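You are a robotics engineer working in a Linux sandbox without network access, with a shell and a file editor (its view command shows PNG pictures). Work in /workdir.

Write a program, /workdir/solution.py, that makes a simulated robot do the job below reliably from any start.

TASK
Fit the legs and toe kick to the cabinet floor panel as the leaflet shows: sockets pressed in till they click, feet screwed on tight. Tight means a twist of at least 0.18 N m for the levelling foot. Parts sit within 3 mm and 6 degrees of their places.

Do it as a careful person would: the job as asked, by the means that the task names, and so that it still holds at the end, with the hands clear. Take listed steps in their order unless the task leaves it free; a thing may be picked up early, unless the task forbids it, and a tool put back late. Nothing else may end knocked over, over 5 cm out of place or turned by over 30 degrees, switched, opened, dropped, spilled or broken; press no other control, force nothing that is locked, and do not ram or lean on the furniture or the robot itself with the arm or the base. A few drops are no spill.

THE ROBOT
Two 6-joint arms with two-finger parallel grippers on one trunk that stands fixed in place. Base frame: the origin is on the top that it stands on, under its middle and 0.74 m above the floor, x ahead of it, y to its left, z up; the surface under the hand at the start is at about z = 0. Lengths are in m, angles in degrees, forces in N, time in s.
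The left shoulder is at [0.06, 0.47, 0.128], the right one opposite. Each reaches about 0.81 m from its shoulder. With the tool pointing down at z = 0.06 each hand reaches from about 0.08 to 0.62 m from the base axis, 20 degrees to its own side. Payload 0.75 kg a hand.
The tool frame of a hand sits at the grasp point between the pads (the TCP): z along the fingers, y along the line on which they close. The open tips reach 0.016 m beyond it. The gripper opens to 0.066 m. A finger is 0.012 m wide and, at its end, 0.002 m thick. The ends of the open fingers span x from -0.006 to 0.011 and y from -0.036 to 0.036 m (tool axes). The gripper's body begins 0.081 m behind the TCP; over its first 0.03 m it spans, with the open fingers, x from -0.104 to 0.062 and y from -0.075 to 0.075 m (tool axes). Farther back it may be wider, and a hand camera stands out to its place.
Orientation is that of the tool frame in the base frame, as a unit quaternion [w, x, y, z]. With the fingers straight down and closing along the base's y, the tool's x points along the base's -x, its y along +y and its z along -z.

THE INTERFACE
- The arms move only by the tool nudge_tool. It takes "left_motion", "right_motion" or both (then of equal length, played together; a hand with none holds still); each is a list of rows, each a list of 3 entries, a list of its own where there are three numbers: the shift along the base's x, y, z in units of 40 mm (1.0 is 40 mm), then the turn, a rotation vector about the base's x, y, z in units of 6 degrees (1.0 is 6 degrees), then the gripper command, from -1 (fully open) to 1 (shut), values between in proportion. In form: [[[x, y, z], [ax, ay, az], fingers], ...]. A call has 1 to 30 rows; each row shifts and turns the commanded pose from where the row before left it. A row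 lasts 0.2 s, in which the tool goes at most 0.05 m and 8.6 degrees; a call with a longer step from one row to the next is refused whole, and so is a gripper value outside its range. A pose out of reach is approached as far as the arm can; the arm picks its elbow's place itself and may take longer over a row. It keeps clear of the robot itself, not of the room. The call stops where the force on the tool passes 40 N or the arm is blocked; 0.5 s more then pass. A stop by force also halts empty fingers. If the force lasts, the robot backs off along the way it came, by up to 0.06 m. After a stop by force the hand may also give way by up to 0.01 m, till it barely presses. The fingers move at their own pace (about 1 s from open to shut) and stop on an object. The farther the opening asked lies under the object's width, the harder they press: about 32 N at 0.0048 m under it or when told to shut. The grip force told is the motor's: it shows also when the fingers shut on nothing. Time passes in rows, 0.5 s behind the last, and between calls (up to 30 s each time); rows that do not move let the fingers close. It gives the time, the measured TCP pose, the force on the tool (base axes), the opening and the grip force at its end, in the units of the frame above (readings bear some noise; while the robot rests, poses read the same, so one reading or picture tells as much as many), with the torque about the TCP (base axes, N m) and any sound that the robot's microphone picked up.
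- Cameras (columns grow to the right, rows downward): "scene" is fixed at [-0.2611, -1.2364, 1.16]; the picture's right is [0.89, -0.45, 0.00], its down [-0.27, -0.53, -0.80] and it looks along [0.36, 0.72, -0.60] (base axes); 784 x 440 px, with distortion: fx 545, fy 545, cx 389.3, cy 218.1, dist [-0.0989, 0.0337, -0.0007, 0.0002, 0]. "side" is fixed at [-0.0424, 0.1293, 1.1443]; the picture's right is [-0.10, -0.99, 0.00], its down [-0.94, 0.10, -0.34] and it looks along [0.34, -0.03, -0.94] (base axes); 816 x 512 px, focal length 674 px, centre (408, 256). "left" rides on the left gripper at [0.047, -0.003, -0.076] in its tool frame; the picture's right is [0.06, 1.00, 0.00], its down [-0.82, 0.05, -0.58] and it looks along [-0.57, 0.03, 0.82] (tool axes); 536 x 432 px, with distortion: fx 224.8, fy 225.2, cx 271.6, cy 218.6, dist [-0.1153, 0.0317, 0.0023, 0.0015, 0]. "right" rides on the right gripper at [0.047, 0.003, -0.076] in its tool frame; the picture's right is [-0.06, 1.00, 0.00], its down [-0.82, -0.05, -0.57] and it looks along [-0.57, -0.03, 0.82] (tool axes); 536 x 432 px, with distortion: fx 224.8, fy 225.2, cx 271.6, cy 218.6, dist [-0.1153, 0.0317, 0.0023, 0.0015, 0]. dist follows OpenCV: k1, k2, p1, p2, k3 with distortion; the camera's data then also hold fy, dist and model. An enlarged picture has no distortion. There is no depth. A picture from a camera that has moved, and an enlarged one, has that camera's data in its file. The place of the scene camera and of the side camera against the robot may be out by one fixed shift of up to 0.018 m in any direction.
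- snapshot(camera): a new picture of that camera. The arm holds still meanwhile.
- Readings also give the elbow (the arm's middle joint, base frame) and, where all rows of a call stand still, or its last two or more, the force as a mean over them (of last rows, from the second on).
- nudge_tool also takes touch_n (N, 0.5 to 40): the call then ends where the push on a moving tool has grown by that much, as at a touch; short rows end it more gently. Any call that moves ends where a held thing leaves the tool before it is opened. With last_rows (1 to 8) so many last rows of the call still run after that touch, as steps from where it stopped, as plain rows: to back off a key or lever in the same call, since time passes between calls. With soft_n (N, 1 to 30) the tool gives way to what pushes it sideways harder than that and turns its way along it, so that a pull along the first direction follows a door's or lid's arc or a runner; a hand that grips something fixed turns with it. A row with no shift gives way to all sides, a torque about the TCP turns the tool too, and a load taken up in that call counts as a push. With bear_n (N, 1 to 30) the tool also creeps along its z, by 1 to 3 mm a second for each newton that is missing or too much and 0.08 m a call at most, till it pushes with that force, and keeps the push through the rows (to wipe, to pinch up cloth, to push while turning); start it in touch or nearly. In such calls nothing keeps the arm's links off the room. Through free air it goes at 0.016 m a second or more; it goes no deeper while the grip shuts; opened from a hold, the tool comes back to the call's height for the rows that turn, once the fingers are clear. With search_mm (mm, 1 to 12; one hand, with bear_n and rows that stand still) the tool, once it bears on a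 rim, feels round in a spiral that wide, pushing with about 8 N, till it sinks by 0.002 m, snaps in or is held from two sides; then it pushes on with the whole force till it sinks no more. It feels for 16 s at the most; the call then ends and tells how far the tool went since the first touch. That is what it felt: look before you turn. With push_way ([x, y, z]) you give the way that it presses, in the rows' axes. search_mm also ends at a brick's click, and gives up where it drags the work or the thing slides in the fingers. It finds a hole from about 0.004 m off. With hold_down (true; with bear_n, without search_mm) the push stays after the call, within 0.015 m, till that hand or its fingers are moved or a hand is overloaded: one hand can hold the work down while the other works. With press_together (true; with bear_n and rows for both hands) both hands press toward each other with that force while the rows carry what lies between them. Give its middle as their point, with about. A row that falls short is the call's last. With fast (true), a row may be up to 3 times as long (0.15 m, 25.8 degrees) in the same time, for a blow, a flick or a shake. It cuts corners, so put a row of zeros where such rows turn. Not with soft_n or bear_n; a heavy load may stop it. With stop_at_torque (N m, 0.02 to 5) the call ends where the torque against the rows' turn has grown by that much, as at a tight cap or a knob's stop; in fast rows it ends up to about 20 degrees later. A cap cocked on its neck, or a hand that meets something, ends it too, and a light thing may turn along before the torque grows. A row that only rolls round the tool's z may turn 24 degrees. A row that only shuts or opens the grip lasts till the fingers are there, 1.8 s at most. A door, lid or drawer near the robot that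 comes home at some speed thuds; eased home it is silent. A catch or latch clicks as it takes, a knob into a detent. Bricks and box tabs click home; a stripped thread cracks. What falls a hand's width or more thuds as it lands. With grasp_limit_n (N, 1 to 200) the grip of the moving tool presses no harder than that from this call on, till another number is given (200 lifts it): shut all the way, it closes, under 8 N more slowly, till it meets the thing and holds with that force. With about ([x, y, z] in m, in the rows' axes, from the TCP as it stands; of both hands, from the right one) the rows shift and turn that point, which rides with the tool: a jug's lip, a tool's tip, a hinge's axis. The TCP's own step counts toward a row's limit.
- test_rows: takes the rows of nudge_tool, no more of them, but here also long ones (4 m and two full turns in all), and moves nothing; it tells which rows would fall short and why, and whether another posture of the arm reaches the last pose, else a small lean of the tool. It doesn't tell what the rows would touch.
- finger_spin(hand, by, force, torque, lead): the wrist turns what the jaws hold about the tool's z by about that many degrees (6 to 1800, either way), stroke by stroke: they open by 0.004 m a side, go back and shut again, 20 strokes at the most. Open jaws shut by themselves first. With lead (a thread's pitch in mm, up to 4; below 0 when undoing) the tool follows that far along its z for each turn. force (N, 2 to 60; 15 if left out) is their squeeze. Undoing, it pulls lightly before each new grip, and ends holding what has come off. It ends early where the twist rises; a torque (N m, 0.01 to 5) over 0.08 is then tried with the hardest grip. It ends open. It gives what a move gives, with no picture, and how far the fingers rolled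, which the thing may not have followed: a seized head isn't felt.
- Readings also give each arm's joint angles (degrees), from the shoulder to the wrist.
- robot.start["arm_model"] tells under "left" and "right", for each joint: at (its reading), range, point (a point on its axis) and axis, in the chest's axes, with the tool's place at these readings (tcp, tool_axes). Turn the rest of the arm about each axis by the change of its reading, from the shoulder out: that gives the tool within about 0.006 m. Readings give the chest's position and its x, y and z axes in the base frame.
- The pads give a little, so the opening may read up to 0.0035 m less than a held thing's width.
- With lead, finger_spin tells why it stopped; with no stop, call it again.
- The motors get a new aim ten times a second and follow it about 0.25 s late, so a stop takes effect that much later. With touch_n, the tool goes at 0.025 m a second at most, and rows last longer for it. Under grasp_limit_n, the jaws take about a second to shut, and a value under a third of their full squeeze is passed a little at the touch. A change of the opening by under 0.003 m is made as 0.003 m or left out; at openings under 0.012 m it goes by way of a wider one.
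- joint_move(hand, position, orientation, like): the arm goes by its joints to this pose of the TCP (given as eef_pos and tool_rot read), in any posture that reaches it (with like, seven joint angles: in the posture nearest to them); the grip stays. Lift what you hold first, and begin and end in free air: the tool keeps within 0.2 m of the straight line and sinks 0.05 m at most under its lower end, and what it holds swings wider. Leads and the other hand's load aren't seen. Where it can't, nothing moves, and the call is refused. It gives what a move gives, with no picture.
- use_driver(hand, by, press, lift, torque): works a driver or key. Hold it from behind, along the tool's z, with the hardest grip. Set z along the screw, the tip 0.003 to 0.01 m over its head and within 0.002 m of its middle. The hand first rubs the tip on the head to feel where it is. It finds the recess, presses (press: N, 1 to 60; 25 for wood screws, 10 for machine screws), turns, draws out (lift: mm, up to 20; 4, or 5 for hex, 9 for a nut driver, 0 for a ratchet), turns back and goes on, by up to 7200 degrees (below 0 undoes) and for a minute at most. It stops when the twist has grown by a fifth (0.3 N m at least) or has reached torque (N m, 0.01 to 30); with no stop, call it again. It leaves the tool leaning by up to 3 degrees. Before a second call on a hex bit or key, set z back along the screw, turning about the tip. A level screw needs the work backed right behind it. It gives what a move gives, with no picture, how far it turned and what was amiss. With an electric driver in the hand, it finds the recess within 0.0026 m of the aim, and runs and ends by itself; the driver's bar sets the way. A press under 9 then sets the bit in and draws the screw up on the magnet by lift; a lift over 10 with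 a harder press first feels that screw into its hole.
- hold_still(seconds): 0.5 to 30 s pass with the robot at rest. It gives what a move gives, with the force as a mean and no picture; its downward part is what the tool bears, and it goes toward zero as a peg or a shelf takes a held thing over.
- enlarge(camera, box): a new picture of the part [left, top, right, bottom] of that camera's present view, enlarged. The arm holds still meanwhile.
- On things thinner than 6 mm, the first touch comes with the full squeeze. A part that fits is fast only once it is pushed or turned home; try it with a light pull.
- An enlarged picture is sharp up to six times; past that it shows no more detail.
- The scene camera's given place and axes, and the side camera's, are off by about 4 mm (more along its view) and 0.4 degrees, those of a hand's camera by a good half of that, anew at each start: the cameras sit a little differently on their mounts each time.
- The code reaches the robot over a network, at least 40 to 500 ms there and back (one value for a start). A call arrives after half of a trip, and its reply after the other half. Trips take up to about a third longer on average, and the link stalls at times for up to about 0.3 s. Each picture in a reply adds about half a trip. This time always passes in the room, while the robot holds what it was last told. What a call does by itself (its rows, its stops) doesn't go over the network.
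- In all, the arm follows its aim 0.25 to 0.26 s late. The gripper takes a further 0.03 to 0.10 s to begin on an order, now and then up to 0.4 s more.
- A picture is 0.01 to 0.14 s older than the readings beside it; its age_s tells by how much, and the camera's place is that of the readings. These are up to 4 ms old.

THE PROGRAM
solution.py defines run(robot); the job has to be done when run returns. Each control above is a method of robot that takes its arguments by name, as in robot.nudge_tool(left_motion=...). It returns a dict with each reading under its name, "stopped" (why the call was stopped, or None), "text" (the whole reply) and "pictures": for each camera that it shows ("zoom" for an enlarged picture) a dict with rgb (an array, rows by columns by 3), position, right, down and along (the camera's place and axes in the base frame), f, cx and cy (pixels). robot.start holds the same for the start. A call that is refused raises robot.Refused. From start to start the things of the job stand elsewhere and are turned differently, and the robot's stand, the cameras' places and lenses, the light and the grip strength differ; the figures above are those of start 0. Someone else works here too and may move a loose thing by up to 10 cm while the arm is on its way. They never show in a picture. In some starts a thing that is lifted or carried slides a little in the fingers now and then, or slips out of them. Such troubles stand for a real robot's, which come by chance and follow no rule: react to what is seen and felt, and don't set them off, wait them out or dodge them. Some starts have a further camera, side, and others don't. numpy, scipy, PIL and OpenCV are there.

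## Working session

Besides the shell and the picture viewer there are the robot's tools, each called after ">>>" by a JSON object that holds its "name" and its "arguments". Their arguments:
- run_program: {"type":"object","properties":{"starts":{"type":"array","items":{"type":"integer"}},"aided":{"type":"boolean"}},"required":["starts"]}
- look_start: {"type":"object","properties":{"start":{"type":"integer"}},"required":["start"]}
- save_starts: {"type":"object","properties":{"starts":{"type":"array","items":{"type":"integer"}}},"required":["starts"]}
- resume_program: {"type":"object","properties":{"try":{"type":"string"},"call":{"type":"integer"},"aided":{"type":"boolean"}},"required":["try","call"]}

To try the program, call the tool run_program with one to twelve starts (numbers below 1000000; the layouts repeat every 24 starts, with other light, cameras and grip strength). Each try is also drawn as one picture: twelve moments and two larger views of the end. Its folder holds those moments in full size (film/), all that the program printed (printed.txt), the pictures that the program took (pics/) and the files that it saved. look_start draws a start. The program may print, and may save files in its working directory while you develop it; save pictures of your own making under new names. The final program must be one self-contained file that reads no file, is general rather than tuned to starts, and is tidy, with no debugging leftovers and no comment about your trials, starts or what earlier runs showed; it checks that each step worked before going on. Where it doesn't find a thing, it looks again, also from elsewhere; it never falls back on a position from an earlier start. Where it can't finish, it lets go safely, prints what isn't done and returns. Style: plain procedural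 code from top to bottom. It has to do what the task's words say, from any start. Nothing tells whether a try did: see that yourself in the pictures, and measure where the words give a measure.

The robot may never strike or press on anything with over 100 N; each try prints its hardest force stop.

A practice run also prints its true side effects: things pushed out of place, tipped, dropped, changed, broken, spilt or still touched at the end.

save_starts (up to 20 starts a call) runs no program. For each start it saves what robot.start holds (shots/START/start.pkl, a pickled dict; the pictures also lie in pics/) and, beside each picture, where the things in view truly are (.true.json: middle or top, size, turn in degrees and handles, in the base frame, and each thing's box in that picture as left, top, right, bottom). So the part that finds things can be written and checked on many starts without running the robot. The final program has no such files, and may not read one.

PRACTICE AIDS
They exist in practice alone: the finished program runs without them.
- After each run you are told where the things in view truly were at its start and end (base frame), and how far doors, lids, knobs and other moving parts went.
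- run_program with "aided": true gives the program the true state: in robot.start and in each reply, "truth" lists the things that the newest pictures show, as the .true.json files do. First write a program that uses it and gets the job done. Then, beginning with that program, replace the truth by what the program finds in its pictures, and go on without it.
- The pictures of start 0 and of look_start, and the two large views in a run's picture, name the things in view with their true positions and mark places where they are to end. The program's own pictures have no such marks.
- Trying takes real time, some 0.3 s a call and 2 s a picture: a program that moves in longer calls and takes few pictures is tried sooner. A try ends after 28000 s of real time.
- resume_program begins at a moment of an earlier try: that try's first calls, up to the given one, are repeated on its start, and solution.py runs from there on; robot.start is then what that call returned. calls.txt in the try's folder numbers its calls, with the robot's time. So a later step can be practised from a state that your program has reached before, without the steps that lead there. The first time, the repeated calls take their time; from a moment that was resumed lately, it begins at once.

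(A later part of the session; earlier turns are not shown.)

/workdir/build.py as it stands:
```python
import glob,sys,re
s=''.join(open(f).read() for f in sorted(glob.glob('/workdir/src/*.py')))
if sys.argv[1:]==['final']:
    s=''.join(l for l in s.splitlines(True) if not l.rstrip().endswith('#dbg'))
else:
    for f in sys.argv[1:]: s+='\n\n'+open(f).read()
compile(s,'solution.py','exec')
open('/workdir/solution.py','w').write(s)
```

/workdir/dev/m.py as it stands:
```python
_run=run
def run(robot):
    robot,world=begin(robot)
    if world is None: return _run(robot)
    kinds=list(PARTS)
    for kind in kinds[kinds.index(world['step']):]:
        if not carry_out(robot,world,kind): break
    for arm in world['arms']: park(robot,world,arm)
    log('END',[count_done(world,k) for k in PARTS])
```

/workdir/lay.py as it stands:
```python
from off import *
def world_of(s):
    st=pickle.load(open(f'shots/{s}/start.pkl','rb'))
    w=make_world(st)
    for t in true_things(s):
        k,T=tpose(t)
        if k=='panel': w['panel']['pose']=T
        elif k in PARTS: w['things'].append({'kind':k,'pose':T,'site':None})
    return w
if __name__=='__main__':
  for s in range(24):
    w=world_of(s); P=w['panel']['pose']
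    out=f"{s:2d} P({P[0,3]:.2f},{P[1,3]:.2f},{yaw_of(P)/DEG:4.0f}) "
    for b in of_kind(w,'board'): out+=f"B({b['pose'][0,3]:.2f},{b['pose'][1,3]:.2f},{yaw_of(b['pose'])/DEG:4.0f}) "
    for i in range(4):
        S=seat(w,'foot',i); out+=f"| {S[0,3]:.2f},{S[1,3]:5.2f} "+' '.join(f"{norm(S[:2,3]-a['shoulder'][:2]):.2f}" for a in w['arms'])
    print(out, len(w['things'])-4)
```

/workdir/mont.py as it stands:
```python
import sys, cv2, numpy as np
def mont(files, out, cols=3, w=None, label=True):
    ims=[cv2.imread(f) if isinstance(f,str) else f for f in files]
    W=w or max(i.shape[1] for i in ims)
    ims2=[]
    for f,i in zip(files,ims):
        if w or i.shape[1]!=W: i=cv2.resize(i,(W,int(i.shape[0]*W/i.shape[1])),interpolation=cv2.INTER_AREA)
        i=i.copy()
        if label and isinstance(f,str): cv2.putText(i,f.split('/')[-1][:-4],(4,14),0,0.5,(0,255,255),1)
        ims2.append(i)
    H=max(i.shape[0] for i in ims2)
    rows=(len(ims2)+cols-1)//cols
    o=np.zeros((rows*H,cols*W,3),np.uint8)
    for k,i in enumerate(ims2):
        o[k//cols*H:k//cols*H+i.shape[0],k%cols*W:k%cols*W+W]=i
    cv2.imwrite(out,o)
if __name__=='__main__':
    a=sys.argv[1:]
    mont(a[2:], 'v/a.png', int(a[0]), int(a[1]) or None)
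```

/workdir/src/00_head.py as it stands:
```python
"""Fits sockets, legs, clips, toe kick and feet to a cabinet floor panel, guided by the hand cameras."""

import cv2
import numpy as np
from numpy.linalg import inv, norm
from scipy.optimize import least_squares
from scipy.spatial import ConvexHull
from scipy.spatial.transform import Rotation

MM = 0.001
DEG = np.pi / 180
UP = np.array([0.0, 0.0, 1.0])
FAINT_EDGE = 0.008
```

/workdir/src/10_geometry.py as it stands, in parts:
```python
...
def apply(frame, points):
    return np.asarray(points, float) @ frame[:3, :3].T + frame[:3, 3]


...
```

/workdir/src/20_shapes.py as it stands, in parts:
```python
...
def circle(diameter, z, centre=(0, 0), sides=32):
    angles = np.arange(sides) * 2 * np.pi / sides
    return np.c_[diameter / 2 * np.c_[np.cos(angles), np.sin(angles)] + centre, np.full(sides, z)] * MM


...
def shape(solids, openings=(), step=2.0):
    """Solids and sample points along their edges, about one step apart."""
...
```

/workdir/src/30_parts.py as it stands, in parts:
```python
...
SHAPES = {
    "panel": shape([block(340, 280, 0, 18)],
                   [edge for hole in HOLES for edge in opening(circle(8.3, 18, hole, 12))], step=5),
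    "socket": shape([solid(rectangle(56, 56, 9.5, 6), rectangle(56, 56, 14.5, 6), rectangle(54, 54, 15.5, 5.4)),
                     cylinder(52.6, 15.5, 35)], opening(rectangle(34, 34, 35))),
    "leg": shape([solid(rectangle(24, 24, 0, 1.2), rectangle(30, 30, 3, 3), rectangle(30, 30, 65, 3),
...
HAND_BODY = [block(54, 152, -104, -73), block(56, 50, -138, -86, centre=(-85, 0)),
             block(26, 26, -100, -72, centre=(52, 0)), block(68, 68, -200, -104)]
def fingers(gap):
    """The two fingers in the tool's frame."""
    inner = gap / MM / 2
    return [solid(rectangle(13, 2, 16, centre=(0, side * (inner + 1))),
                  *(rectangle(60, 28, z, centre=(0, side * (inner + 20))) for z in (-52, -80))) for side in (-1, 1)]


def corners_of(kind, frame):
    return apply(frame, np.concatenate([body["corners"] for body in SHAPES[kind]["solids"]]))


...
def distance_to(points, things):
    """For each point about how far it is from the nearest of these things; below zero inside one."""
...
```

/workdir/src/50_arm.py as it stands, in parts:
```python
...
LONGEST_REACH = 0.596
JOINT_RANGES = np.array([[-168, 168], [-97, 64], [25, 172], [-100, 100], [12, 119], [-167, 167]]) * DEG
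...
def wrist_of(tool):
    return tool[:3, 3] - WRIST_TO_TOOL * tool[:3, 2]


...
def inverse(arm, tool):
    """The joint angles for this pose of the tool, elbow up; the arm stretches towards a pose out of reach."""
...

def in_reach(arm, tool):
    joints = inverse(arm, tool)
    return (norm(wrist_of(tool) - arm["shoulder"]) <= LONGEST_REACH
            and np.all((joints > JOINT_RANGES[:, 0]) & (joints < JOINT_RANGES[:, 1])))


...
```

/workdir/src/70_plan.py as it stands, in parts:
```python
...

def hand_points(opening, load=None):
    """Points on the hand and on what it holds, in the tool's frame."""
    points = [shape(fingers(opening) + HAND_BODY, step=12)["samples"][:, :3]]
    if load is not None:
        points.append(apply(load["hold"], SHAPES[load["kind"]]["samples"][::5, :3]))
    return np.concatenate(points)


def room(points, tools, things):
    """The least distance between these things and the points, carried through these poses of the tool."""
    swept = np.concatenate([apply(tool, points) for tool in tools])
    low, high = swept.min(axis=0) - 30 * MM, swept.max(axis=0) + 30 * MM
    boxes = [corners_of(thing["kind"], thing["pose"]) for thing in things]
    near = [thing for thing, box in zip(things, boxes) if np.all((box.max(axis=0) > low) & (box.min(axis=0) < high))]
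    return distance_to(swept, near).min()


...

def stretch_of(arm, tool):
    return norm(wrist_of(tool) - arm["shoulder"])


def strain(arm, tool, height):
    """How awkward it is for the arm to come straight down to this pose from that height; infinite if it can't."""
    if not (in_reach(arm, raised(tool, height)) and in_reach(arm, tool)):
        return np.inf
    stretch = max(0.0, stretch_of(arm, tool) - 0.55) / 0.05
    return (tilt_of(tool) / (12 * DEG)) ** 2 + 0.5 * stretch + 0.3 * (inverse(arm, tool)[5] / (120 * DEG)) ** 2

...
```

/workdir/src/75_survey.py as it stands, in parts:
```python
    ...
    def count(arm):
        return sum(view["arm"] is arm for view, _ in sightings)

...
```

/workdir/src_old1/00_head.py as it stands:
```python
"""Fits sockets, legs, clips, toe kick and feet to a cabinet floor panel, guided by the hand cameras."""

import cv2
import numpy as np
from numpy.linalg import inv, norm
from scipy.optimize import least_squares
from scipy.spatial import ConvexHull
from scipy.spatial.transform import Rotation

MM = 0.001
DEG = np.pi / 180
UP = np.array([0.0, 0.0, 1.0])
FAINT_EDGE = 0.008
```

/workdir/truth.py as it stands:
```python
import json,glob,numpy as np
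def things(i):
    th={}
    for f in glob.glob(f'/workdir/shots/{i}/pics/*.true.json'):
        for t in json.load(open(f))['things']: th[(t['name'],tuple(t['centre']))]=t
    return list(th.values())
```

```bash
cd /workdir; cat src/80_handle.py
```

```text
# ---------------------------------------------------------------- taking and letting go

def clear_of(thing, tool):
    """The pose of the tool, raised till its fingers are above the part."""
    top = corners_of(thing["kind"], thing["pose"])[:, 2].max()
    return raised(tool, top + 22 * MM - apply(tool, FINGERTIP * UP)[2])


def view_of(robot, world, arm, thing):
    """An enlarged view of a part, with the parts round it marked as hiding it."""
    view = look(robot, arm, corners_of(thing["kind"], thing["pose"]))
    return view | {"blockers": view["blockers"] + blockers_near(world, thing["pose"], thing)}


def gripping(arm, thing):
    return abs(arm["gap"] - (HANDLING[thing["kind"]]["width"] - 1) * MM) < 3 * MM


def approach(robot, world, arm, thing, grasp):
    """Look at a part from above and bring the open fingers down round it. Tells whether they are there."""
    kind = thing["kind"]
    arm["opening"] = HANDLING[kind]["opening"] * MM
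    if not travel(robot, world, arm, drawn_in(arm, clear_of(thing, thing["pose"] @ grasp))):
        return False
    view = view_of(robot, world, arm, thing)
    frame, quality = examine([view], kind, thing["pose"])
    log('  seen', kind, round(quality, 2), rel(nearest_turn(kind, frame, thing["pose"]), thing["pose"]))  #dbg
    save(view, [(SHAPES[kind], frame)], 'seen') if quality < 0.85 else None  #dbg
    if quality < LEAST_QUALITY or abs(yaw_of(inv(thing["pose"]) @ nearest_turn(kind, frame, thing["pose"]))) > 50 * DEG:
        return False
    thing["pose"] = levelled(nearest_turn(kind, frame, thing["pose"]))
    goal = thing["pose"] @ grasp
    above = drawn_in(arm, clear_of(thing, goal))
    offset = difference(above, tool_of(arm))
    if norm(offset[:2]) > 4 * MM or norm(offset[3:]) > 5 * DEG:
        go_straight(robot, arm, above)
    return go_straight(robot, arm, goal) and settle(robot, arm, goal, FINGERTIP * UP, 1.2 * MM)


def take(robot, world, arm, thing, grasp):
    """Grip a part. Tells whether it is in the hand; if not, it has to be found anew."""
    if approach(robot, world, arm, thing, grasp):
        set_fingers(robot, arm, 0)
        log('  gap', round(arm["gap"] / MM, 1), rel(tool_of(arm), thing["pose"] @ grasp))  #dbg
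        if gripping(arm, thing):
            arm["load"], thing["hold"] = thing, inv(tool_of(arm)) @ thing["pose"]
            return True
        set_fingers(robot, arm, WIDEST_GAP)
    forget(world, thing)
    return False


def check_load(robot, world, arm):
    """Measure how the part sits in the hand, where it may have slid. Tells whether it was found there."""
    thing = arm["load"]
    kind, thing["pose"] = thing["kind"], tool_of(arm) @ thing["hold"]
    view, tool = view_of(robot, world, arm, thing), tool_of(arm)
    fits = [fit([view], SHAPES[kind], tool @ thing["hold"], [3 * MM] * 3 + [2 * DEG] * 3, 4 * MM)]
    if fits[0][1] < 0.9 * USUAL_SHARE[kind]:
        fits += [fit([view], SHAPES[kind], turned(tool @ thing["hold"], turn * DEG * tool[:3, 1], apply(tool, FINGERTIP * UP)),
                     [6 * MM] * 3 + [6 * DEG] * 3, 10 * MM) for turn in (0, 12, -12, 25, -25)]
    frame, share, _ = max(fits, key=lambda result: result[1] + 0.05 * (result is fits[0]))
    log('  load', round(share / USUAL_SHARE[kind], 2), rel(nearest_turn(kind, frame, tool @ thing["hold"]), tool @ thing["hold"]), round(arm["gap"] / MM, 1))  #dbg
    save(view, [(SHAPES[kind], frame)], 'held') if len(fits) > 1 else None  #dbg
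    if share < LEAST_QUALITY * USUAL_SHARE[kind] or not gripping(arm, thing):
        return False
    thing["pose"] = nearest_turn(kind, frame, thing["pose"])
    thing["hold"] = inv(tool) @ thing["pose"]
    return True


def withdraw(robot, world, arm, thing):
    """Open the fingers, rise and look where the part has stayed. Tells whether it was seen there."""
    kind, arm["load"] = thing["kind"], None
    set_fingers(robot, arm, HANDLING[kind]["opening"] * MM)
    go_straight(robot, arm, drawn_in(arm, clear_of(thing, tool_of(arm))), rest=2)
    view = view_of(robot, world, arm, thing)
    frame, share, _ = fit([view], SHAPES[kind], levelled(thing["pose"]), [3 * MM] * 3 + [DEG, DEG, 3 * DEG], 5 * MM)
    log('  left', round(share / USUAL_SHARE[kind], 2), rel(frame, thing["pose"]), truth_near(frame, kind))  #dbg
    save(view, [(SHAPES[kind], frame)], 'left') if share < 0.85 * USUAL_SHARE[kind] else None  #dbg
    if share < LEAST_QUALITY * USUAL_SHARE[kind]:
        forget(world, thing)
        return False
    thing["pose"] = levelled(frame)
    thing["site"] = site_of(world, thing)
    return True


def let_go(robot, world, arm):
    thing = arm["load"]
    thing["pose"] = tool_of(arm) @ thing["hold"]
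    return withdraw(robot, world, arm, thing)


def lower_to(robot, world, arm, place, height):
    """Bring the held part to this height over a place, measuring on the way how it sits in the hand."""
    thing = arm["load"]
    if not (go_straight(robot, arm, drawn_in(arm, raised(place, height + 10 * MM) @ inv(thing["hold"])), rest=2)
            and check_load(robot, world, arm)):
        return False
    goal = raised(place, height) @ inv(thing["hold"])
    return (in_reach(arm, goal) and go_straight(robot, arm, goal)
            and settle(robot, arm, goal, thing["hold"][:3, 3], 2 * MM) and gripping(arm, thing))


def carry_over(robot, world, arm, place):
    """Take the held part to carrying height over a place. Tells whether it is still in the hand there."""
    thing = arm["load"]
    goal = ascent(arm, place @ inv(thing["hold"]), hand_points(0, thing))[-1]
    return travel(robot, world, arm, goal) and gripping(arm, thing)


def put_down(robot, world, arm, place):
    """Stand the held part on a free spot, or note that it has slipped out."""
    thing = arm["load"]
    if gripping(arm, thing) and carry_over(robot, world, arm, place):
        lower_to(robot, world, arm, place, 5 * MM)
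    if gripping(arm, thing):
        go_straight(robot, arm, drawn_in(arm, raised(place, -2 * MM) @ inv(thing["hold"])), rest=2)
        log('  down', rel(tool_of(arm) @ thing["hold"], place))  #dbg
        let_go(robot, world, arm)
    else:
        thing["pose"], arm["load"] = tool_of(arm) @ thing["hold"], None
        set_fingers(robot, arm, WIDEST_GAP)
        forget(world, thing)
        checkpoint(world, 'dropped')  #dbg


def put_aside(robot, world, arm):
    """Stand the held part on the free spot that is easiest to reach with it."""
    thing = arm["load"]
    grasp = inv(thing["hold"])
    spots = [turn for spot in free_spots(world, thing["kind"])[:60] for turn in all_turns(thing["kind"], spot)]
    spots = sorted(spots, key=lambda spot: strain(arm, spot @ grasp, 20 * MM))[:12] + [thing["origin"]]
    put_down(robot, world, arm, min(spots, key=lambda spot: strain(arm, spot @ grasp, 20 * MM)
                                    + crowding(world, arm, thing, grasp, spot)))


# ---------------------------------------------------------------- pushing parts home

LIGHT_TOUCH = 4
FRICTION_READING = 3
FEELING_ROUND = [np.zeros(2)] * 2 + [0.6 * MM * np.sqrt(k) * rotation(2.4 * k * UP)[:2, 0] for k in range(1, 9)]


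def step_down(robot, arm, goal, advance, freedom, force, guided):
    """Aim the held part lower by advance, and have it push straight down where it can't follow.

    goal: the tool's pose at the present height. freedom: the share of the advance that the part is expected to follow.
    force: what it pushes with now. Once the part is guided, the wrist bears that push and no more, so that nothing
    is pushed sideways.
    """
    joints, point = joints_of(arm), arm["load"]["hold"][:3, 3]
    give = -levers(arm, joints, point)[:, 2] / JOINT_STIFFNESS
    more = advance * (1 - freedom) / (give ** 2 @ JOINT_STIFFNESS)
    change = inverse(arm, raised(goal, -advance * freedom)) - joints + give * more
    bearing = (give * max(force, 0) - arm["play"])[3:]
    if guided:
        change[3:] += bearing
    else:
        change += swung(arm, goal, point)[0] - inverse(arm, goal)
        change[3:] = np.clip(change[3:], bearing - 1.5 * DEG, bearing + 1.5 * DEG)
    return urge(robot, arm, change)


def insert(robot, arm, place):
    """Lead the held part down to its place, step by step, and press it home.

    Till it is guided it is only just set down, and felt round its place. From there on the hand follows it and
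    keeps it upright. Gives whether it has gone in and whether it is home, which a socket is only once it has clicked.
    """
    thing, name = arm["load"], arm["name"]
    hold, rules = thing["hold"], FITS[thing["kind"]]
    sinking = inverse(arm, raised(tool_of(arm), -5 * MM)) - joints_of(arm)
    reply = urge(robot, arm, (np.sign(sinking) * JOINT_PLAY - arm["play"]) * [0, 1, 1, 0, 0, 0])
    freedom, misses, stalls, stuck, home = 1.0, 0, 0, False, False
    for _ in range(60):
        x, y, z = (tool_of(arm) @ hold)[:3, 3]
        height, force = z - place[2, 3], reply.get(name + "_mean force", reply[name + "_ft_force"])[2] - FRICTION_READING
        guided = height < rules["guided"] * MM
        if thing["kind"] == "socket":
            home = "snap" in reply["text"]
        else:
            home = height < 1.2 * MM and freedom < 0.2 or height < 2.5 * MM and stalls > 1
        if home or misses == len(FEELING_ROUND) or stalls > 1 or height < -4 * MM or not gripping(arm, thing):
            break
        spot = (x, y) if guided else place[:2, 3] + FEELING_ROUND[misses]
        limit = rules["force"] if guided else 0 if stuck else LIGHT_TOUCH
        compliance = levers(arm, joints_of(arm), hold[:3, 3])[:, 2] ** 2 @ (1 / JOINT_STIFFNESS)
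        most = 6 * MM if guided or height > (rules["guided"] + 10) * MM and freedom > 0.5 else 3 * MM
        advance = np.clip((limit - force) * compliance * (1 + freedom), -3 * MM, max(most, 5 * compliance * guided))
        reply = step_down(robot, arm, pose([*spot, z], matrix=place[:3, :3]) @ inv(hold), advance, freedom, force, guided)
        sunk = z - (tool_of(arm) @ hold)[2, 3]
        freedom = np.clip(sunk / max(advance, MM), 0, 1)
        pushed = reply.get(name + "_mean force", reply[name + "_ft_force"])[2] - FRICTION_READING
        stuck = sunk < 0.4 * MM and limit > 0 and pushed > limit - 2
        misses += stuck and not guided
        stalls += stuck and guided or bool(reply["stopped"])
        log('    in', rel(tool_of(arm) @ hold, place), np.array(reply.get(name + "_mean force", 0)), arm["play"] / DEG, round(advance / MM, 1))  #dbg
    urge(robot, arm, -arm["play"])
    log('  inserted', thing["kind"], guided, home, round(height / MM, 1), 'misses', misses, 'force', round(force))  #dbg
    return guided and gripping(arm, thing), home


def release(robot, world, arm, home):
    """Let go of a part that has gone in. It is done if it went home and is then seen on its seat."""
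    thing = arm["load"]
    if let_go(robot, world, arm) and thing["site"] is not None:
        offset = off_seat(world, thing, thing["site"])
        thing["done"] = home and thing["kind"] != "foot" and abs(offset[2]) < 3 * MM
        log('  seated', thing["kind"], thing["site"], thing["done"], offset / U6, truth_near(thing["pose"], 'panel'))  #dbg
        thing["pose"] = displaced(thing["pose"], -offset * [1, 1, thing["done"], 1, 1, 1] * thing["done"])


def fit_part(robot, world, arm, site, like):
    """Carry the held part to a site and put it in, turned much like this pose; failing that, put it aside."""
    thing = arm["load"]
    kind = thing["kind"]
    for _ in range(3):
        if not (carry_over(robot, world, arm, nearest_turn(kind, seat(world, kind, site), like))
                and track_panel(robot, world, arm)):
            break
        place = nearest_turn(kind, seat(world, kind, site), like)
        if not lower_to(robot, world, arm, place, (FITS[kind]["touch"] + 4) * MM):
            break
        checkpoint(world, 'over')  #dbg
        gone_in, home = insert(robot, arm, place)
        if gone_in:
            release(robot, world, arm, home)
            return
        if not gripping(arm, thing):
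            break
    put_aside(robot, world, arm)


def press_again(robot, world, thing):
    """Grip a part that is in its site but not home, and press it once more."""
    cost, *way = plan(world, [thing], [thing["pose"]])
    if cost < np.inf and take(robot, world, way[0], thing, way[2]):
        place = nearest_turn(thing["kind"], seat(world, thing["kind"], thing["site"]), thing["pose"])
        release(robot, world, way[0], insert(robot, way[0], place)[1])


# ---------------------------------------------------------------- screwing the feet on

SNUG_TWIST = 0.3
TIGHT_TWIST = 0.65


def twist_of(arm, reply):
    """The torque with which the wrist's last joint turns clockwise; its friction adds some 0.15 N m."""
    return -tool_of(arm)[:3, 2] @ reply[arm["name"] + "_ft_torque"]


def stroke(robot, arm, path):
    """Turn the gripped foot along these joint angles, slowly once it is snug. Gives the steps made and if it is tight."""
    made, slow = 0, 0
    while made < len(path) - 1:
        if slow:
            goal = joints_of(arm) + (path[made + 1] - path[made]) / 4
            reply = move(robot, arm, [goal], rest=2)
        else:
            reply = move(robot, arm, path[made + 1:], rest=2, stop_at_torque=0.25)
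        before, made = made, max(made, int(np.argmin(norm(np.array(path) - joints_of(arm), axis=1))))
        twist = twist_of(arm, reply)
        log('    turn', made, round(twist, 2), slow, np.array(reply[arm["name"] + "_ft_force"]), rel(tool_of(arm), forward(arm, path[made])))  #dbg
        if twist > TIGHT_TWIST:
            return made, True
        slow = 2 if reply["stopped"] or twist > SNUG_TWIST else max(slow - 1, 0)
        if not slow and not reply["stopped"] and before == made == len(path) - 2:
            break
    return made, False


def screw_tight(robot, world, foot):
    """Screw a foot that sits on its stud down, stroke by stroke. It is done once it is tight and seen to be down."""
    way = plan_strokes(world, foot)
    if way is None:
        return
    arm, grasp, turns = way
    log('strokes', arm["name"], round(tilt_of(grasp) / DEG), len(turns) * 8)  #dbg
    foot["pose"] = pose(foot["pose"][:3, 3], turns[0 if tilt_of(grasp) < DEG else len(turns) // 2])
    if not approach(robot, world, arm, foot, grasp):
        forget(world, foot)
        return
    x, y, height = foot["pose"][:3, 3]
    lowest = seat(world, "foot", foot["site"])[2, 3] - THREAD_LENGTH
    turns_made, tight, at = 0.0, False, 0 if tilt_of(grasp) < DEG else len(turns) // 2
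    while not tight and turns_made < 2 * np.pi * (THREAD_LENGTH / THREAD_PITCH + 1.5):
        level = [pose([x, y, height], turn) @ grasp for turn in turns]
        if at:
            pace = 3 if tilt_of(grasp) < DEG else 1
            move(robot, arm, [inverse(arm, tool) for tool in level[:at:pace][::-1]], pace, rest=2)
            settle(robot, arm, level[0], FINGERTIP * UP, 1.2 * MM)
        set_fingers(robot, arm, 0)
        log('  regrip', round(arm["gap"] / MM, 1), round(turns_made / DEG), rel(tool_of(arm), level[0]))  #dbg
        if not gripping(arm, foot):
            break
        leads = THREAD_PITCH * (turns[0] - turns) / (2 * np.pi)
        at, tight = stroke(robot, arm, [inverse(arm, raised(tool, -lead - 1.5 * MM)) for tool, lead in zip(level, leads)])
        turns_made += max(turns[0] - turns[at], 20 * DEG)
        height = max(height - leads[at], lowest)
        set_fingers(robot, arm, WIDEST_GAP)
    foot["pose"] = pose([x, y, height], turns[at])
    if withdraw(robot, world, arm, foot):
        foot["done"] = tight and foot["site"] is not None and foot["pose"][2, 3] < lowest + 3 * MM
        log('  screwed', tight, round(turns_made / DEG), round((foot["pose"][2, 3] - lowest) / MM, 1), foot["done"], truth_near(foot["pose"], 'panel'))  #dbg
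```

```bash
cd /workdir; cat lib.py off.py | head -60; OMP_NUM_THREADS=1 timeout 400 python -m cProfile -s cumtime pl.py 12 | head -45
```

```text
import glob,pickle,sys,os,json,time
for _f in sorted(glob.glob('/workdir/src/*.py')): exec(compile(open(_f).read(),_f,'exec'))
from mont import mont
from truth import things as true_things
np.set_printoptions(suppress=True,linewidth=200,precision=2)
def overlay(v,items,sc=1,gamma=.7):
    im=(255*(v['rgb'][:,:,::-1]/255.)**gamma).astype(np.uint8); im=cv2.resize(im,None,fx=sc,fy=sc,interpolation=cv2.INTER_CUBIC)
    for it in items:
        m,T=it[:2]; col=it[2] if len(it)>2 else (0,255,0)
        for u in project(v,apply(T,visible_edges(v,m,T)[:,:3]))[0]: cv2.circle(im,tuple(np.round(((u+.5)*sc-.5)*8).astype(int)),6,col,-1,cv2.LINE_AA,3)
    return im
from lib import *
def load(run):
    st,out=pickle.load(open(f'runs/{run}/z.pkl','rb'))
    arms={n:make_arm(st,n,s) for n,s in(('left',1),('right',-1))}
    V=[aligned(make_view(p)|{'arm':arms[n],'readings':q,'fingers':fingers(.066),'tag':t}) for n,t,q,p in out]
    return st,arms,V
def tpose(t):
    T=pose([*t['centre'][:2],t['foot_top_z'][0]],t['yaw']*DEG)
    if t['name'].endswith('clip'): T=T@pose([0,-.0125,0])
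    if t['name'].endswith('board'): T=T@pose([0,.01,0])
    return t['name'].split()[-1],T
12 sL0 sL0 sL8 s>L0 sR0 lR0 lR0 l>R0 lL0 l>R0 lL0 cL0 c>L0 cR0 bL8 fR0 [R0:320] fR0 [R0:320] f>R0 fL0 [L0:320] f>R0 fL0 [L0:320] 53
         59284605 function calls (59268340 primitive calls) in 53.370 seconds

   Ordered by: cumulative time

   ncalls  tottime  percall  cumtime  percall filename:lineno(function)
    527/1    0.004    0.000   53.371   53.371 {built-in method builtins.exec}
        1    0.000    0.000   53.370   53.370 pl.py:1(<module>)
        1    0.004    0.004   52.675   52.675 pl.py:4(sim)
      140    0.232    0.002   49.080    0.351 70_plan.py:99(plan)
        7    0.005    0.001   45.359    6.480 70_plan.py:140(plan_relay)
      865    0.054    0.000   31.254    0.036 70_plan.py:87(crowding)
     1734    0.093    0.000   21.062    0.012 70_plan.py:26(hand_points)
     1743    3.471    0.002   18.596    0.011 20_shapes.py:47(shape)
   118515    0.211    0.000   16.972    0.000 70_plan.py:79(strain)
   932371    9.978    0.000   15.150    0.000 _index_tricks_impl.py:344(__getitem__)
   239578    2.890    0.000   13.703    0.000 50_arm.py:46(inverse)
   179925    0.621    0.000   12.169    0.000 50_arm.py:56(in_reach)
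     3192    0.252    0.000   11.005    0.003 70_plan.py:34(room)
     3199    3.820    0.001   10.588    0.003 30_parts.py:76(distance_to)
   368383    7.116    0.000    7.116    0.000 {method 'reduce' of 'numpy.ufunc' objects}
   102380    0.050    0.000    6.497    0.000 {method 'max' of 'numpy.ndarray' objects}
   105873    0.028    0.000    6.456    0.000 _methods.py:41(_amax)
   239578    1.669    0.000    5.608    0.000 50_arm.py:38(wrist_angles)
  1351920    2.444    0.000    4.332    0.000 _linalg.py:2623(norm)
   685574    0.379    0.000    3.962    0.000 10_geometry.py:5(rotation)
   685574    3.243    0.000    3.243    0.000 {Rodrigues}
     1734    0.035    0.000    2.483    0.001 30_parts.py:57(fingers)
     3493    1.179    0.000    2.170    0.001 20_shapes.py:19(solid)
        4    0.022    0.005    1.987    0.497 70_plan.py:154(plan_strokes)
   479156    0.379    0.000    1.818    0.000 fromnumeric.py:2241(clip)
  7142416    1.660    0.000    1.660    0.000 {built-in method numpy.array}
        7    0.016    0.002    1.581    0.226 70_plan.py:120(free_spots)
   206414    0.318    0.000    1.521    0.000 10_geometry.py:9(pose)
   479199    0.204    0.000    1.440    0.000 fromnumeric.py:51(_wrapfunc)
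       71    0.002    0.000    1.342    0.019 __init__.py:1(<module>)
   135695    0.200    0.000    1.287    0.000 10_geometry.py:30(raised)
  8622379    1.165    0.000    1.165    0.000 {method 'append' of 'list' objects}
   479156    0.337    0.000    1.158    0.000 {method 'clip' of 'numpy.generic' objects}
  9965307    1.157    0.000    1.157    0.000 {built-in method builtins.isinstance}
  3230946    0.675    0.000    0.880    0.000 fromnumeric.py:3523(ndim)
    97233    0.845    0.000    0.862    0.000 10_geometry.py:16(apply)
  1351921    0.824    0.000    0.824    0.000 {method 'dot' of 'numpy.ndarray' objects}
   479156    0.821    0.000    0.821    0.000 _methods.py:98(_clip)
  2645293    0.732    0.000    0.732    0.000 {built-in method numpy.asarray}
```

```bash
cd /workdir; python - <<'E'
import re
def sub(f,a,b):
    s=open(f).read(); assert s.count(a)==1,(f,a,s.count(a)); open(f,'w').write(s.replace(a,b))
sub('src/00_head.py','import cv2\n','from functools import cache\n\nimport cv2\n')
sub('src/70_plan.py','''def hand_points(opening, load=None):
    """Points on the hand and on what it holds, in the tool's frame."""
    points = [shape(fingers(opening) + HAND_BODY, step=12)["samples"][:, :3]]
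''','''@cache
def bare_hand(opening):
    return shape(fingers(opening) + HAND_BODY, step=12)["samples"][:, :3]


def hand_points(opening, load=None):
    """Points on the hand and on what it holds, in the tool's frame."""
    points = [bare_hand(opening)]
''')
sub('src/70_plan.py','''    """The least distance between these things and the points, carried through these poses of the tool."""
    swept = np.concatenate([apply(tool, points) for tool in tools])
    low, high = swept.min(axis=0) - 30 * MM, swept.max(axis=0) + 30 * MM
    boxes = [corners_of(thing["kind"], thing["pose"]) for thing in things]
    near = [thing for thing, box in zip(things, boxes) if np.all((box.max(axis=0) > low) & (box.min(axis=0) < high))]
    return distance_to(swept, near).min()
''','''    """The least distance, up to 30 mm, between these things and the points, carried through these poses of the tool."""
    swept, least = np.concatenate([apply(tool, points) for tool in tools]), 30 * MM
    for thing in things:
        corners, near = corners_of(thing["kind"], thing["pose"]), swept
        for axis in range(3):
            near = near[(near[:, axis] > corners[:, axis].min() - least) & (near[:, axis] < corners[:, axis].max() + least)]
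        if len(near):
            least = min(least, distance_to(near, [thing]).min())
    return least
''')
sub('src/50_arm.py','''def in_reach(arm, tool):
    joints = inverse(arm, tool)
    return (norm(wrist_of(tool) - arm["shoulder"]) <= LONGEST_REACH
            and np.all((joints > JOINT_RANGES[:, 0]) & (joints < JOINT_RANGES[:, 1])))
''','''def stretch_of(arm, tool):
    return norm(wrist_of(tool) - arm["shoulder"])


def in_reach(arm, tool):
    if stretch_of(arm, tool) > LONGEST_REACH:
        return False
    joints = inverse(arm, tool)
    return np.all((joints > JOINT_RANGES[:, 0]) & (joints < JOINT_RANGES[:, 1]))
''')
sub('src/70_plan.py','''def stretch_of(arm, tool):
    return norm(wrist_of(tool) - arm["shoulder"])


''','')
E
(OMP_NUM_THREADS=1 timeout 400 python pl.py 12 4 > /tmp/a.txt &  OMP_NUM_THREADS=1 timeout 400 python pl.py 17 20 >/tmp/b.txt; wait); cat /tmp/a.txt /tmp/b.txt; python lay.py
```

```text
12 sL0 sL0 sL8 s>L0 sR0 lR0 lR0 l>R0 lL0 l>R0 lL0 cL0 c>L0 cR0 bL8 fR0 [R0:320] fR0 [R0:320] f>R0 fL0 [L0:320] f>R0 fL0 [L0:320] 16
4 sL0 s>L0 sR0 s>L0 sR0 NOPLAN socket lR0 lR0 lR0 lR8 cL0 c>L0 cR8 bL0 fR0 [R0:320] fR0 [L0:320] fR0 [R0:320] fR8 [R16:152] 12
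17 sL0 sL0 s>L0 sR0 s>L0 sR0 lR0 lR0 lR8 l>R0 lL0 cL0 c>L0 cR0 b>L0 bR0 fR0 [R0:320] fR0 [R0:320] f>R0 fL0 [L0:320] NOPLAN foot 30
20 sL0 sL0 sL0 s>L0 sR0 lR0 lR0 l>R0 lL0 lL24(8) cL0 c>L24(13) cR0 bL0 fR0 [R0:320] fR0 [R0:320] f>R0 fL0 [L0:320] NOPLAN foot 23
 0 P(0.37,0.12, -89) B(0.38,0.53,   0) | 0.38, 0.25 0.39 0.79| 0.38, 0.00 0.57 0.57| 0.27, 0.25 0.30 0.75| 0.27,-0.00 0.52 0.51 15
 1 P(0.34,0.15, -90) B(0.41,0.65,  -5) | 0.35, 0.28 0.35 0.80| 0.35, 0.02 0.53 0.57| 0.24, 0.28 0.27 0.77| 0.24, 0.02 0.48 0.53 15
 2 P(0.32,-0.07,-178) B(0.40,0.48,  35) | 0.44,-0.08 0.67 0.55| 0.19,-0.09 0.57 0.41| 0.44, 0.03 0.58 0.63| 0.19, 0.02 0.46 0.51 15
 3 P(0.34,-0.03, -90) B(0.38,0.38,   0) | 0.35, 0.10 0.48 0.64| 0.35,-0.15 0.69 0.43| 0.24, 0.10 0.42 0.59| 0.24,-0.15 0.65 0.36 15
 4 P(0.29,-0.04,  -3) B(0.38,0.38,   0) | 0.17,-0.02 0.50 0.46| 0.42,-0.03 0.62 0.57| 0.16,-0.13 0.61 0.36| 0.41,-0.14 0.71 0.48 15
 5 P(0.35,0.02, -90) B(0.38,0.48,   0) | 0.37, 0.15 0.44 0.69| 0.37,-0.10 0.65 0.48| 0.26, 0.15 0.38 0.65| 0.26,-0.10 0.61 0.42 15
 6 P(0.34,0.02,  92) B(0.38,0.48,   0) | 0.34,-0.10 0.64 0.46| 0.33, 0.15 0.42 0.67| 0.45,-0.10 0.69 0.54| 0.44, 0.15 0.50 0.73 15
 7 P(0.34,0.10, -90) B(0.31,0.65,-165) | 0.35, 0.23 0.38 0.75| 0.35,-0.02 0.57 0.53| 0.24, 0.23 0.31 0.72| 0.24,-0.02 0.53 0.48 15
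 8 P(0.34,0.06, -91) B(0.42,0.55, 168) | 0.35, 0.18 0.41 0.72| 0.35,-0.07 0.61 0.49| 0.24, 0.19 0.34 0.68| 0.24,-0.06 0.56 0.44 15
 9 P(0.34,-0.05, -90) B(0.51,0.17,  89) | 0.35, 0.07 0.49 0.62| 0.35,-0.17 0.71 0.42| 0.24, 0.07 0.43 0.57| 0.24,-0.17 0.67 0.35 15
10 P(0.29,0.05, 180) B(0.42,0.52,  -2) | 0.42, 0.04 0.56 0.62| 0.17, 0.04 0.44 0.52| 0.42, 0.15 0.48 0.72| 0.17, 0.15 0.34 0.63 15
11 P(0.34,0.10, -90) B(0.37,0.59, -16) | 0.35, 0.23 0.38 0.75| 0.35,-0.02 0.57 0.53| 0.24, 0.23 0.31 0.72| 0.24,-0.02 0.53 0.48 15
12 P(0.38,0.05, -89) B(0.38,0.48,   0) | 0.39, 0.17 0.44 0.72| 0.39,-0.08 0.64 0.51| 0.28, 0.17 0.37 0.68| 0.28,-0.08 0.59 0.45 15
13 P(0.37,0.01, -89) B(0.38,0.48,   0) | 0.38, 0.14 0.46 0.68| 0.38,-0.11 0.67 0.48| 0.27, 0.13 0.39 0.64| 0.27,-0.12 0.62 0.41 15
14 P(0.27,0.06,   0) B(0.38,0.48,   0) | 0.14, 0.07 0.41 0.55| 0.39, 0.07 0.52 0.64| 0.14,-0.04 0.51 0.44| 0.39,-0.04 0.61 0.54 15
15 P(0.34,0.02, -91) B(0.38,0.48,   0) | 0.35, 0.14 0.44 0.68| 0.34,-0.11 0.64 0.46| 0.24, 0.14 0.37 0.64| 0.23,-0.11 0.60 0.40 15
16 P(0.32,0.15, -90) B(0.38,0.58,   0) | 0.33, 0.28 0.33 0.79| 0.33, 0.03 0.52 0.56| 0.22, 0.28 0.25 0.76| 0.22, 0.03 0.47 0.52 15
17 P(0.32,-0.04, -90) B(0.38,0.38,   0) | 0.33, 0.09 0.47 0.62| 0.33,-0.16 0.69 0.41| 0.22, 0.09 0.41 0.58| 0.22,-0.16 0.65 0.35 15
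18 P(0.33,0.13, -90) B(0.38,0.58,   0) | 0.34, 0.25 0.35 0.78| 0.34, 0.00 0.54 0.55| 0.23, 0.25 0.28 0.74| 0.23, 0.00 0.50 0.50 15
19 P(0.36,0.13, -91) B(0.38,0.58,   0) | 0.37, 0.26 0.38 0.79| 0.37, 0.01 0.56 0.57| 0.26, 0.26 0.29 0.76| 0.26, 0.01 0.50 0.52 15
20 P(0.34,0.05, -91) B(0.38,0.48,   0) | 0.36, 0.17 0.42 0.71| 0.35,-0.08 0.62 0.49| 0.25, 0.17 0.35 0.67| 0.24,-0.08 0.57 0.43 15
21 P(0.32,-0.07, 166) B(0.38,0.38,   0) | 0.44,-0.11 0.69 0.52| 0.19,-0.05 0.53 0.44| 0.46,-0.00 0.62 0.62| 0.22, 0.06 0.44 0.55 15
22 P(0.32,0.05,  88) B(0.38,0.48,   0) | 0.31,-0.08 0.60 0.46| 0.32, 0.17 0.39 0.69| 0.42,-0.08 0.66 0.53| 0.43, 0.17 0.47 0.74 15
23 P(0.38,0.06, -98) B(0.38,0.48,   0) | 0.40, 0.18 0.45 0.73| 0.37,-0.07 0.62 0.51| 0.30, 0.19 0.36 0.70| 0.26,-0.05 0.56 0.46 15
```

```bash
cd /workdir; cat > pm.py <<'E'
from lay import *
def draw(w,name,extra=()):
    S=900; im=np.full((700,1400,3),255,np.uint8)
    def px(p): return (int(700-p[1]*S),int(660-p[0]*S))
    for t in w['things']:
        for b in SHAPES[t['kind']]['solids']:
            c=apply(t['pose'],b['corners']); h=cv2.convexHull(np.array([px(p) for p in c]))
            cv2.polylines(im,[h],True,{'socket':(0,0,0),'foot':(255,0,0),'leg':(0,140,0),'clip':(0,120,255)}.get(t['kind'],(120,120,120)),1,cv2.LINE_AA)
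    for a in w['arms']: cv2.circle(im,px(a['shoulder']),int(.57*S),(0,0,255),1)
    cv2.imwrite(name,im)
if __name__=='__main__':
    fs=[]
    for s in map(int,sys.argv[1:]):
        draw(world_of(s),f'v/l{s}.png'); fs.append(f'v/l{s}.png')
    os.system('python mont.py 2 900 '+' '.join(fs))
E
python pm.py 4 17 20 21
```

```text
(no output)
```

View /workdir/v/a.png

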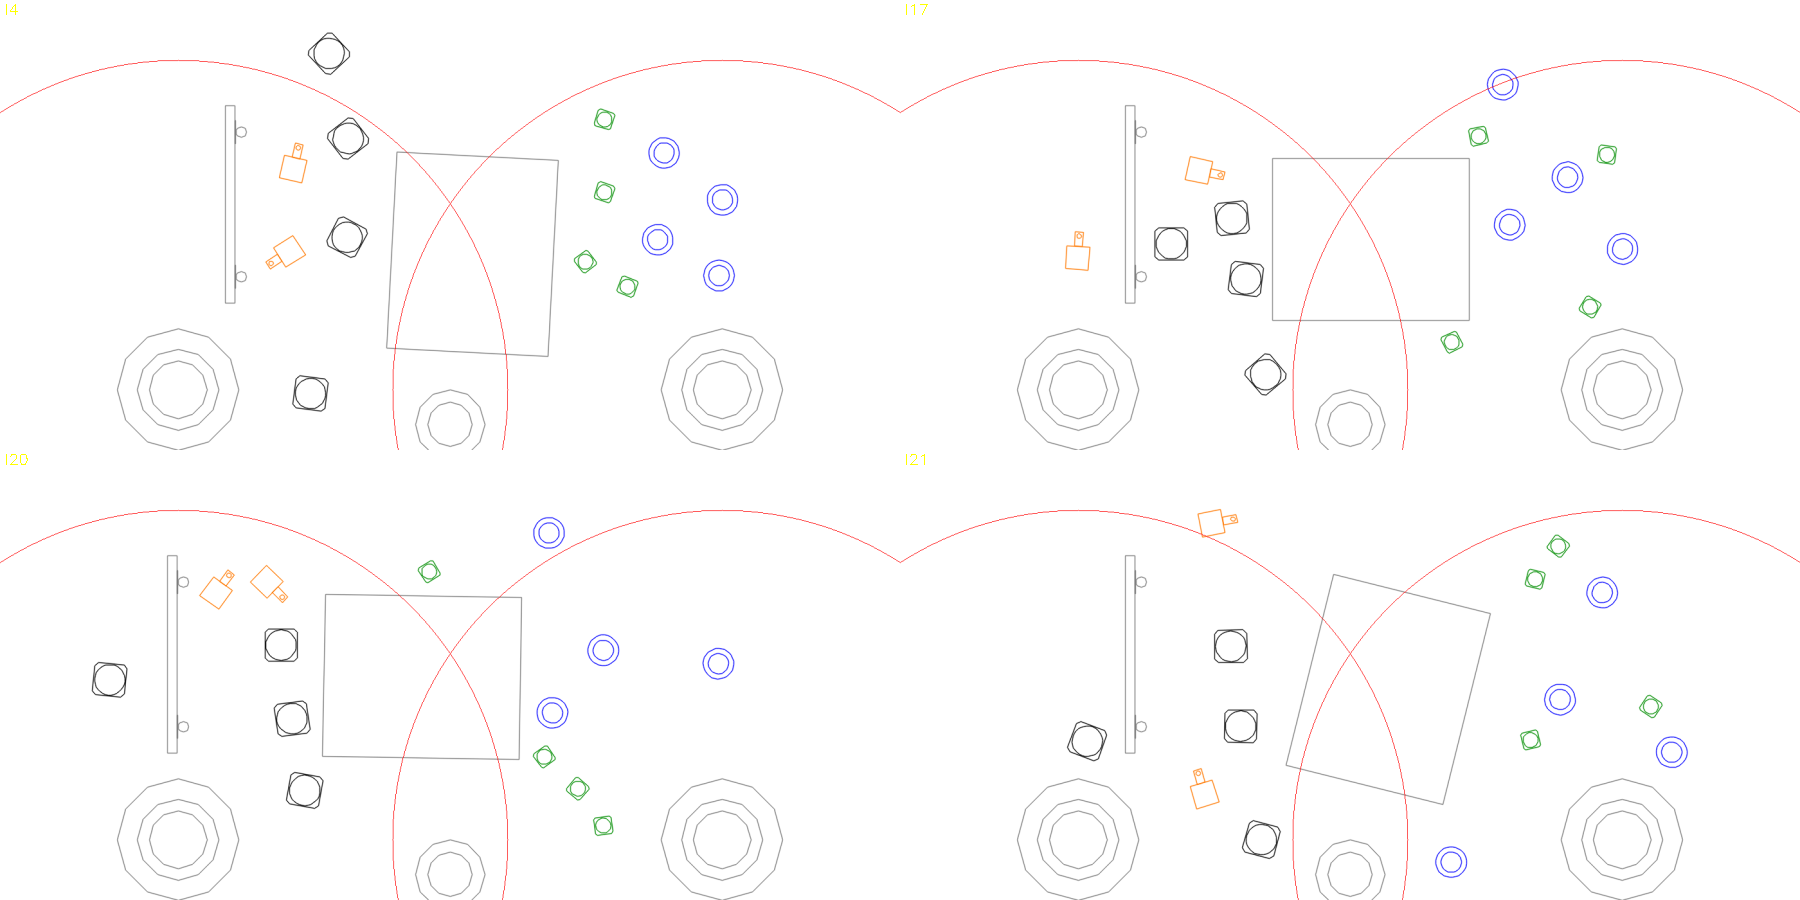

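```bash
cd /workdir; ls shots/4/pics shots/17/pics shots/20/pics; python mont.py 2 800 shots/4/pics/*scene.png shots/17/pics/*scene.png shots/20/pics/*scene.png shots/21/pics/*scene.png
```

```text
shots/17/pics:
000_left.json
000_left.png
000_left.true.json
000_right.json
000_right.png
000_right.true.json
000_scene.json
000_scene.png
000_scene.true.json
000_side.json
000_side.png
000_side.true.json

shots/20/pics:
000_left.json
000_left.png
000_left.true.json
000_right.json
000_right.png
000_right.true.json
000_scene.json
000_scene.png
000_scene.true.json
000_side.json
000_side.png
000_side.true.json

shots/4/pics:
000_left.json
000_left.png
000_left.true.json
000_right.json
000_right.png
000_right.true.json
000_scene.json
000_scene.png
000_scene.true.json
000_side.json
000_side.png
000_side.true.json
```

View /workdir/v/a.png

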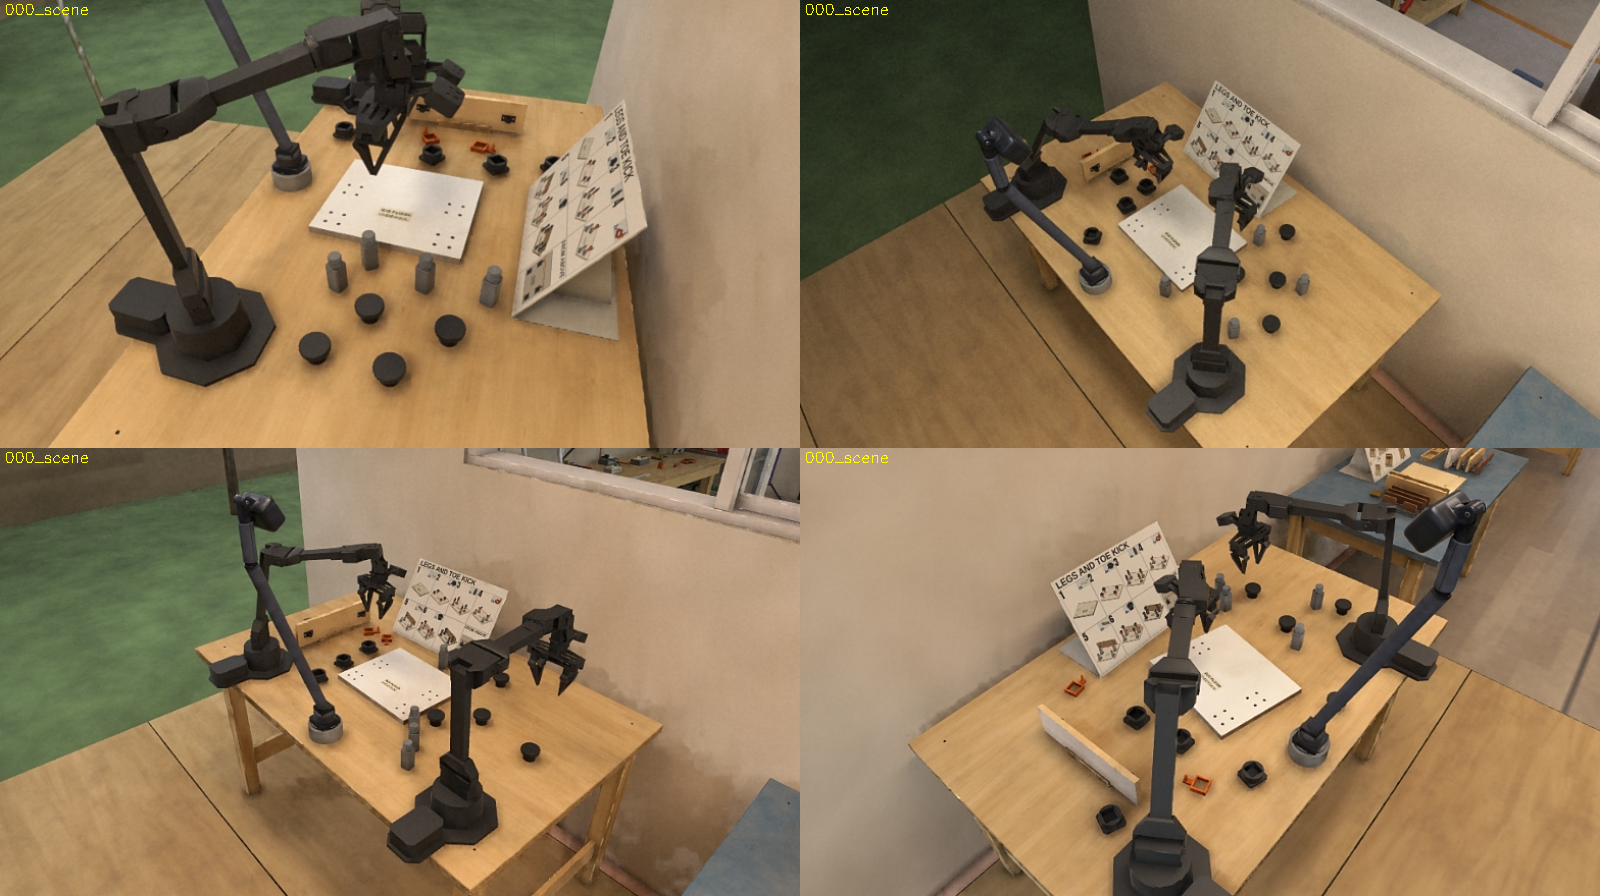

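```bash
cd /workdir; touch keepviews; python build.py dev/h.py dev/m.py
```

```text
(no output)
```

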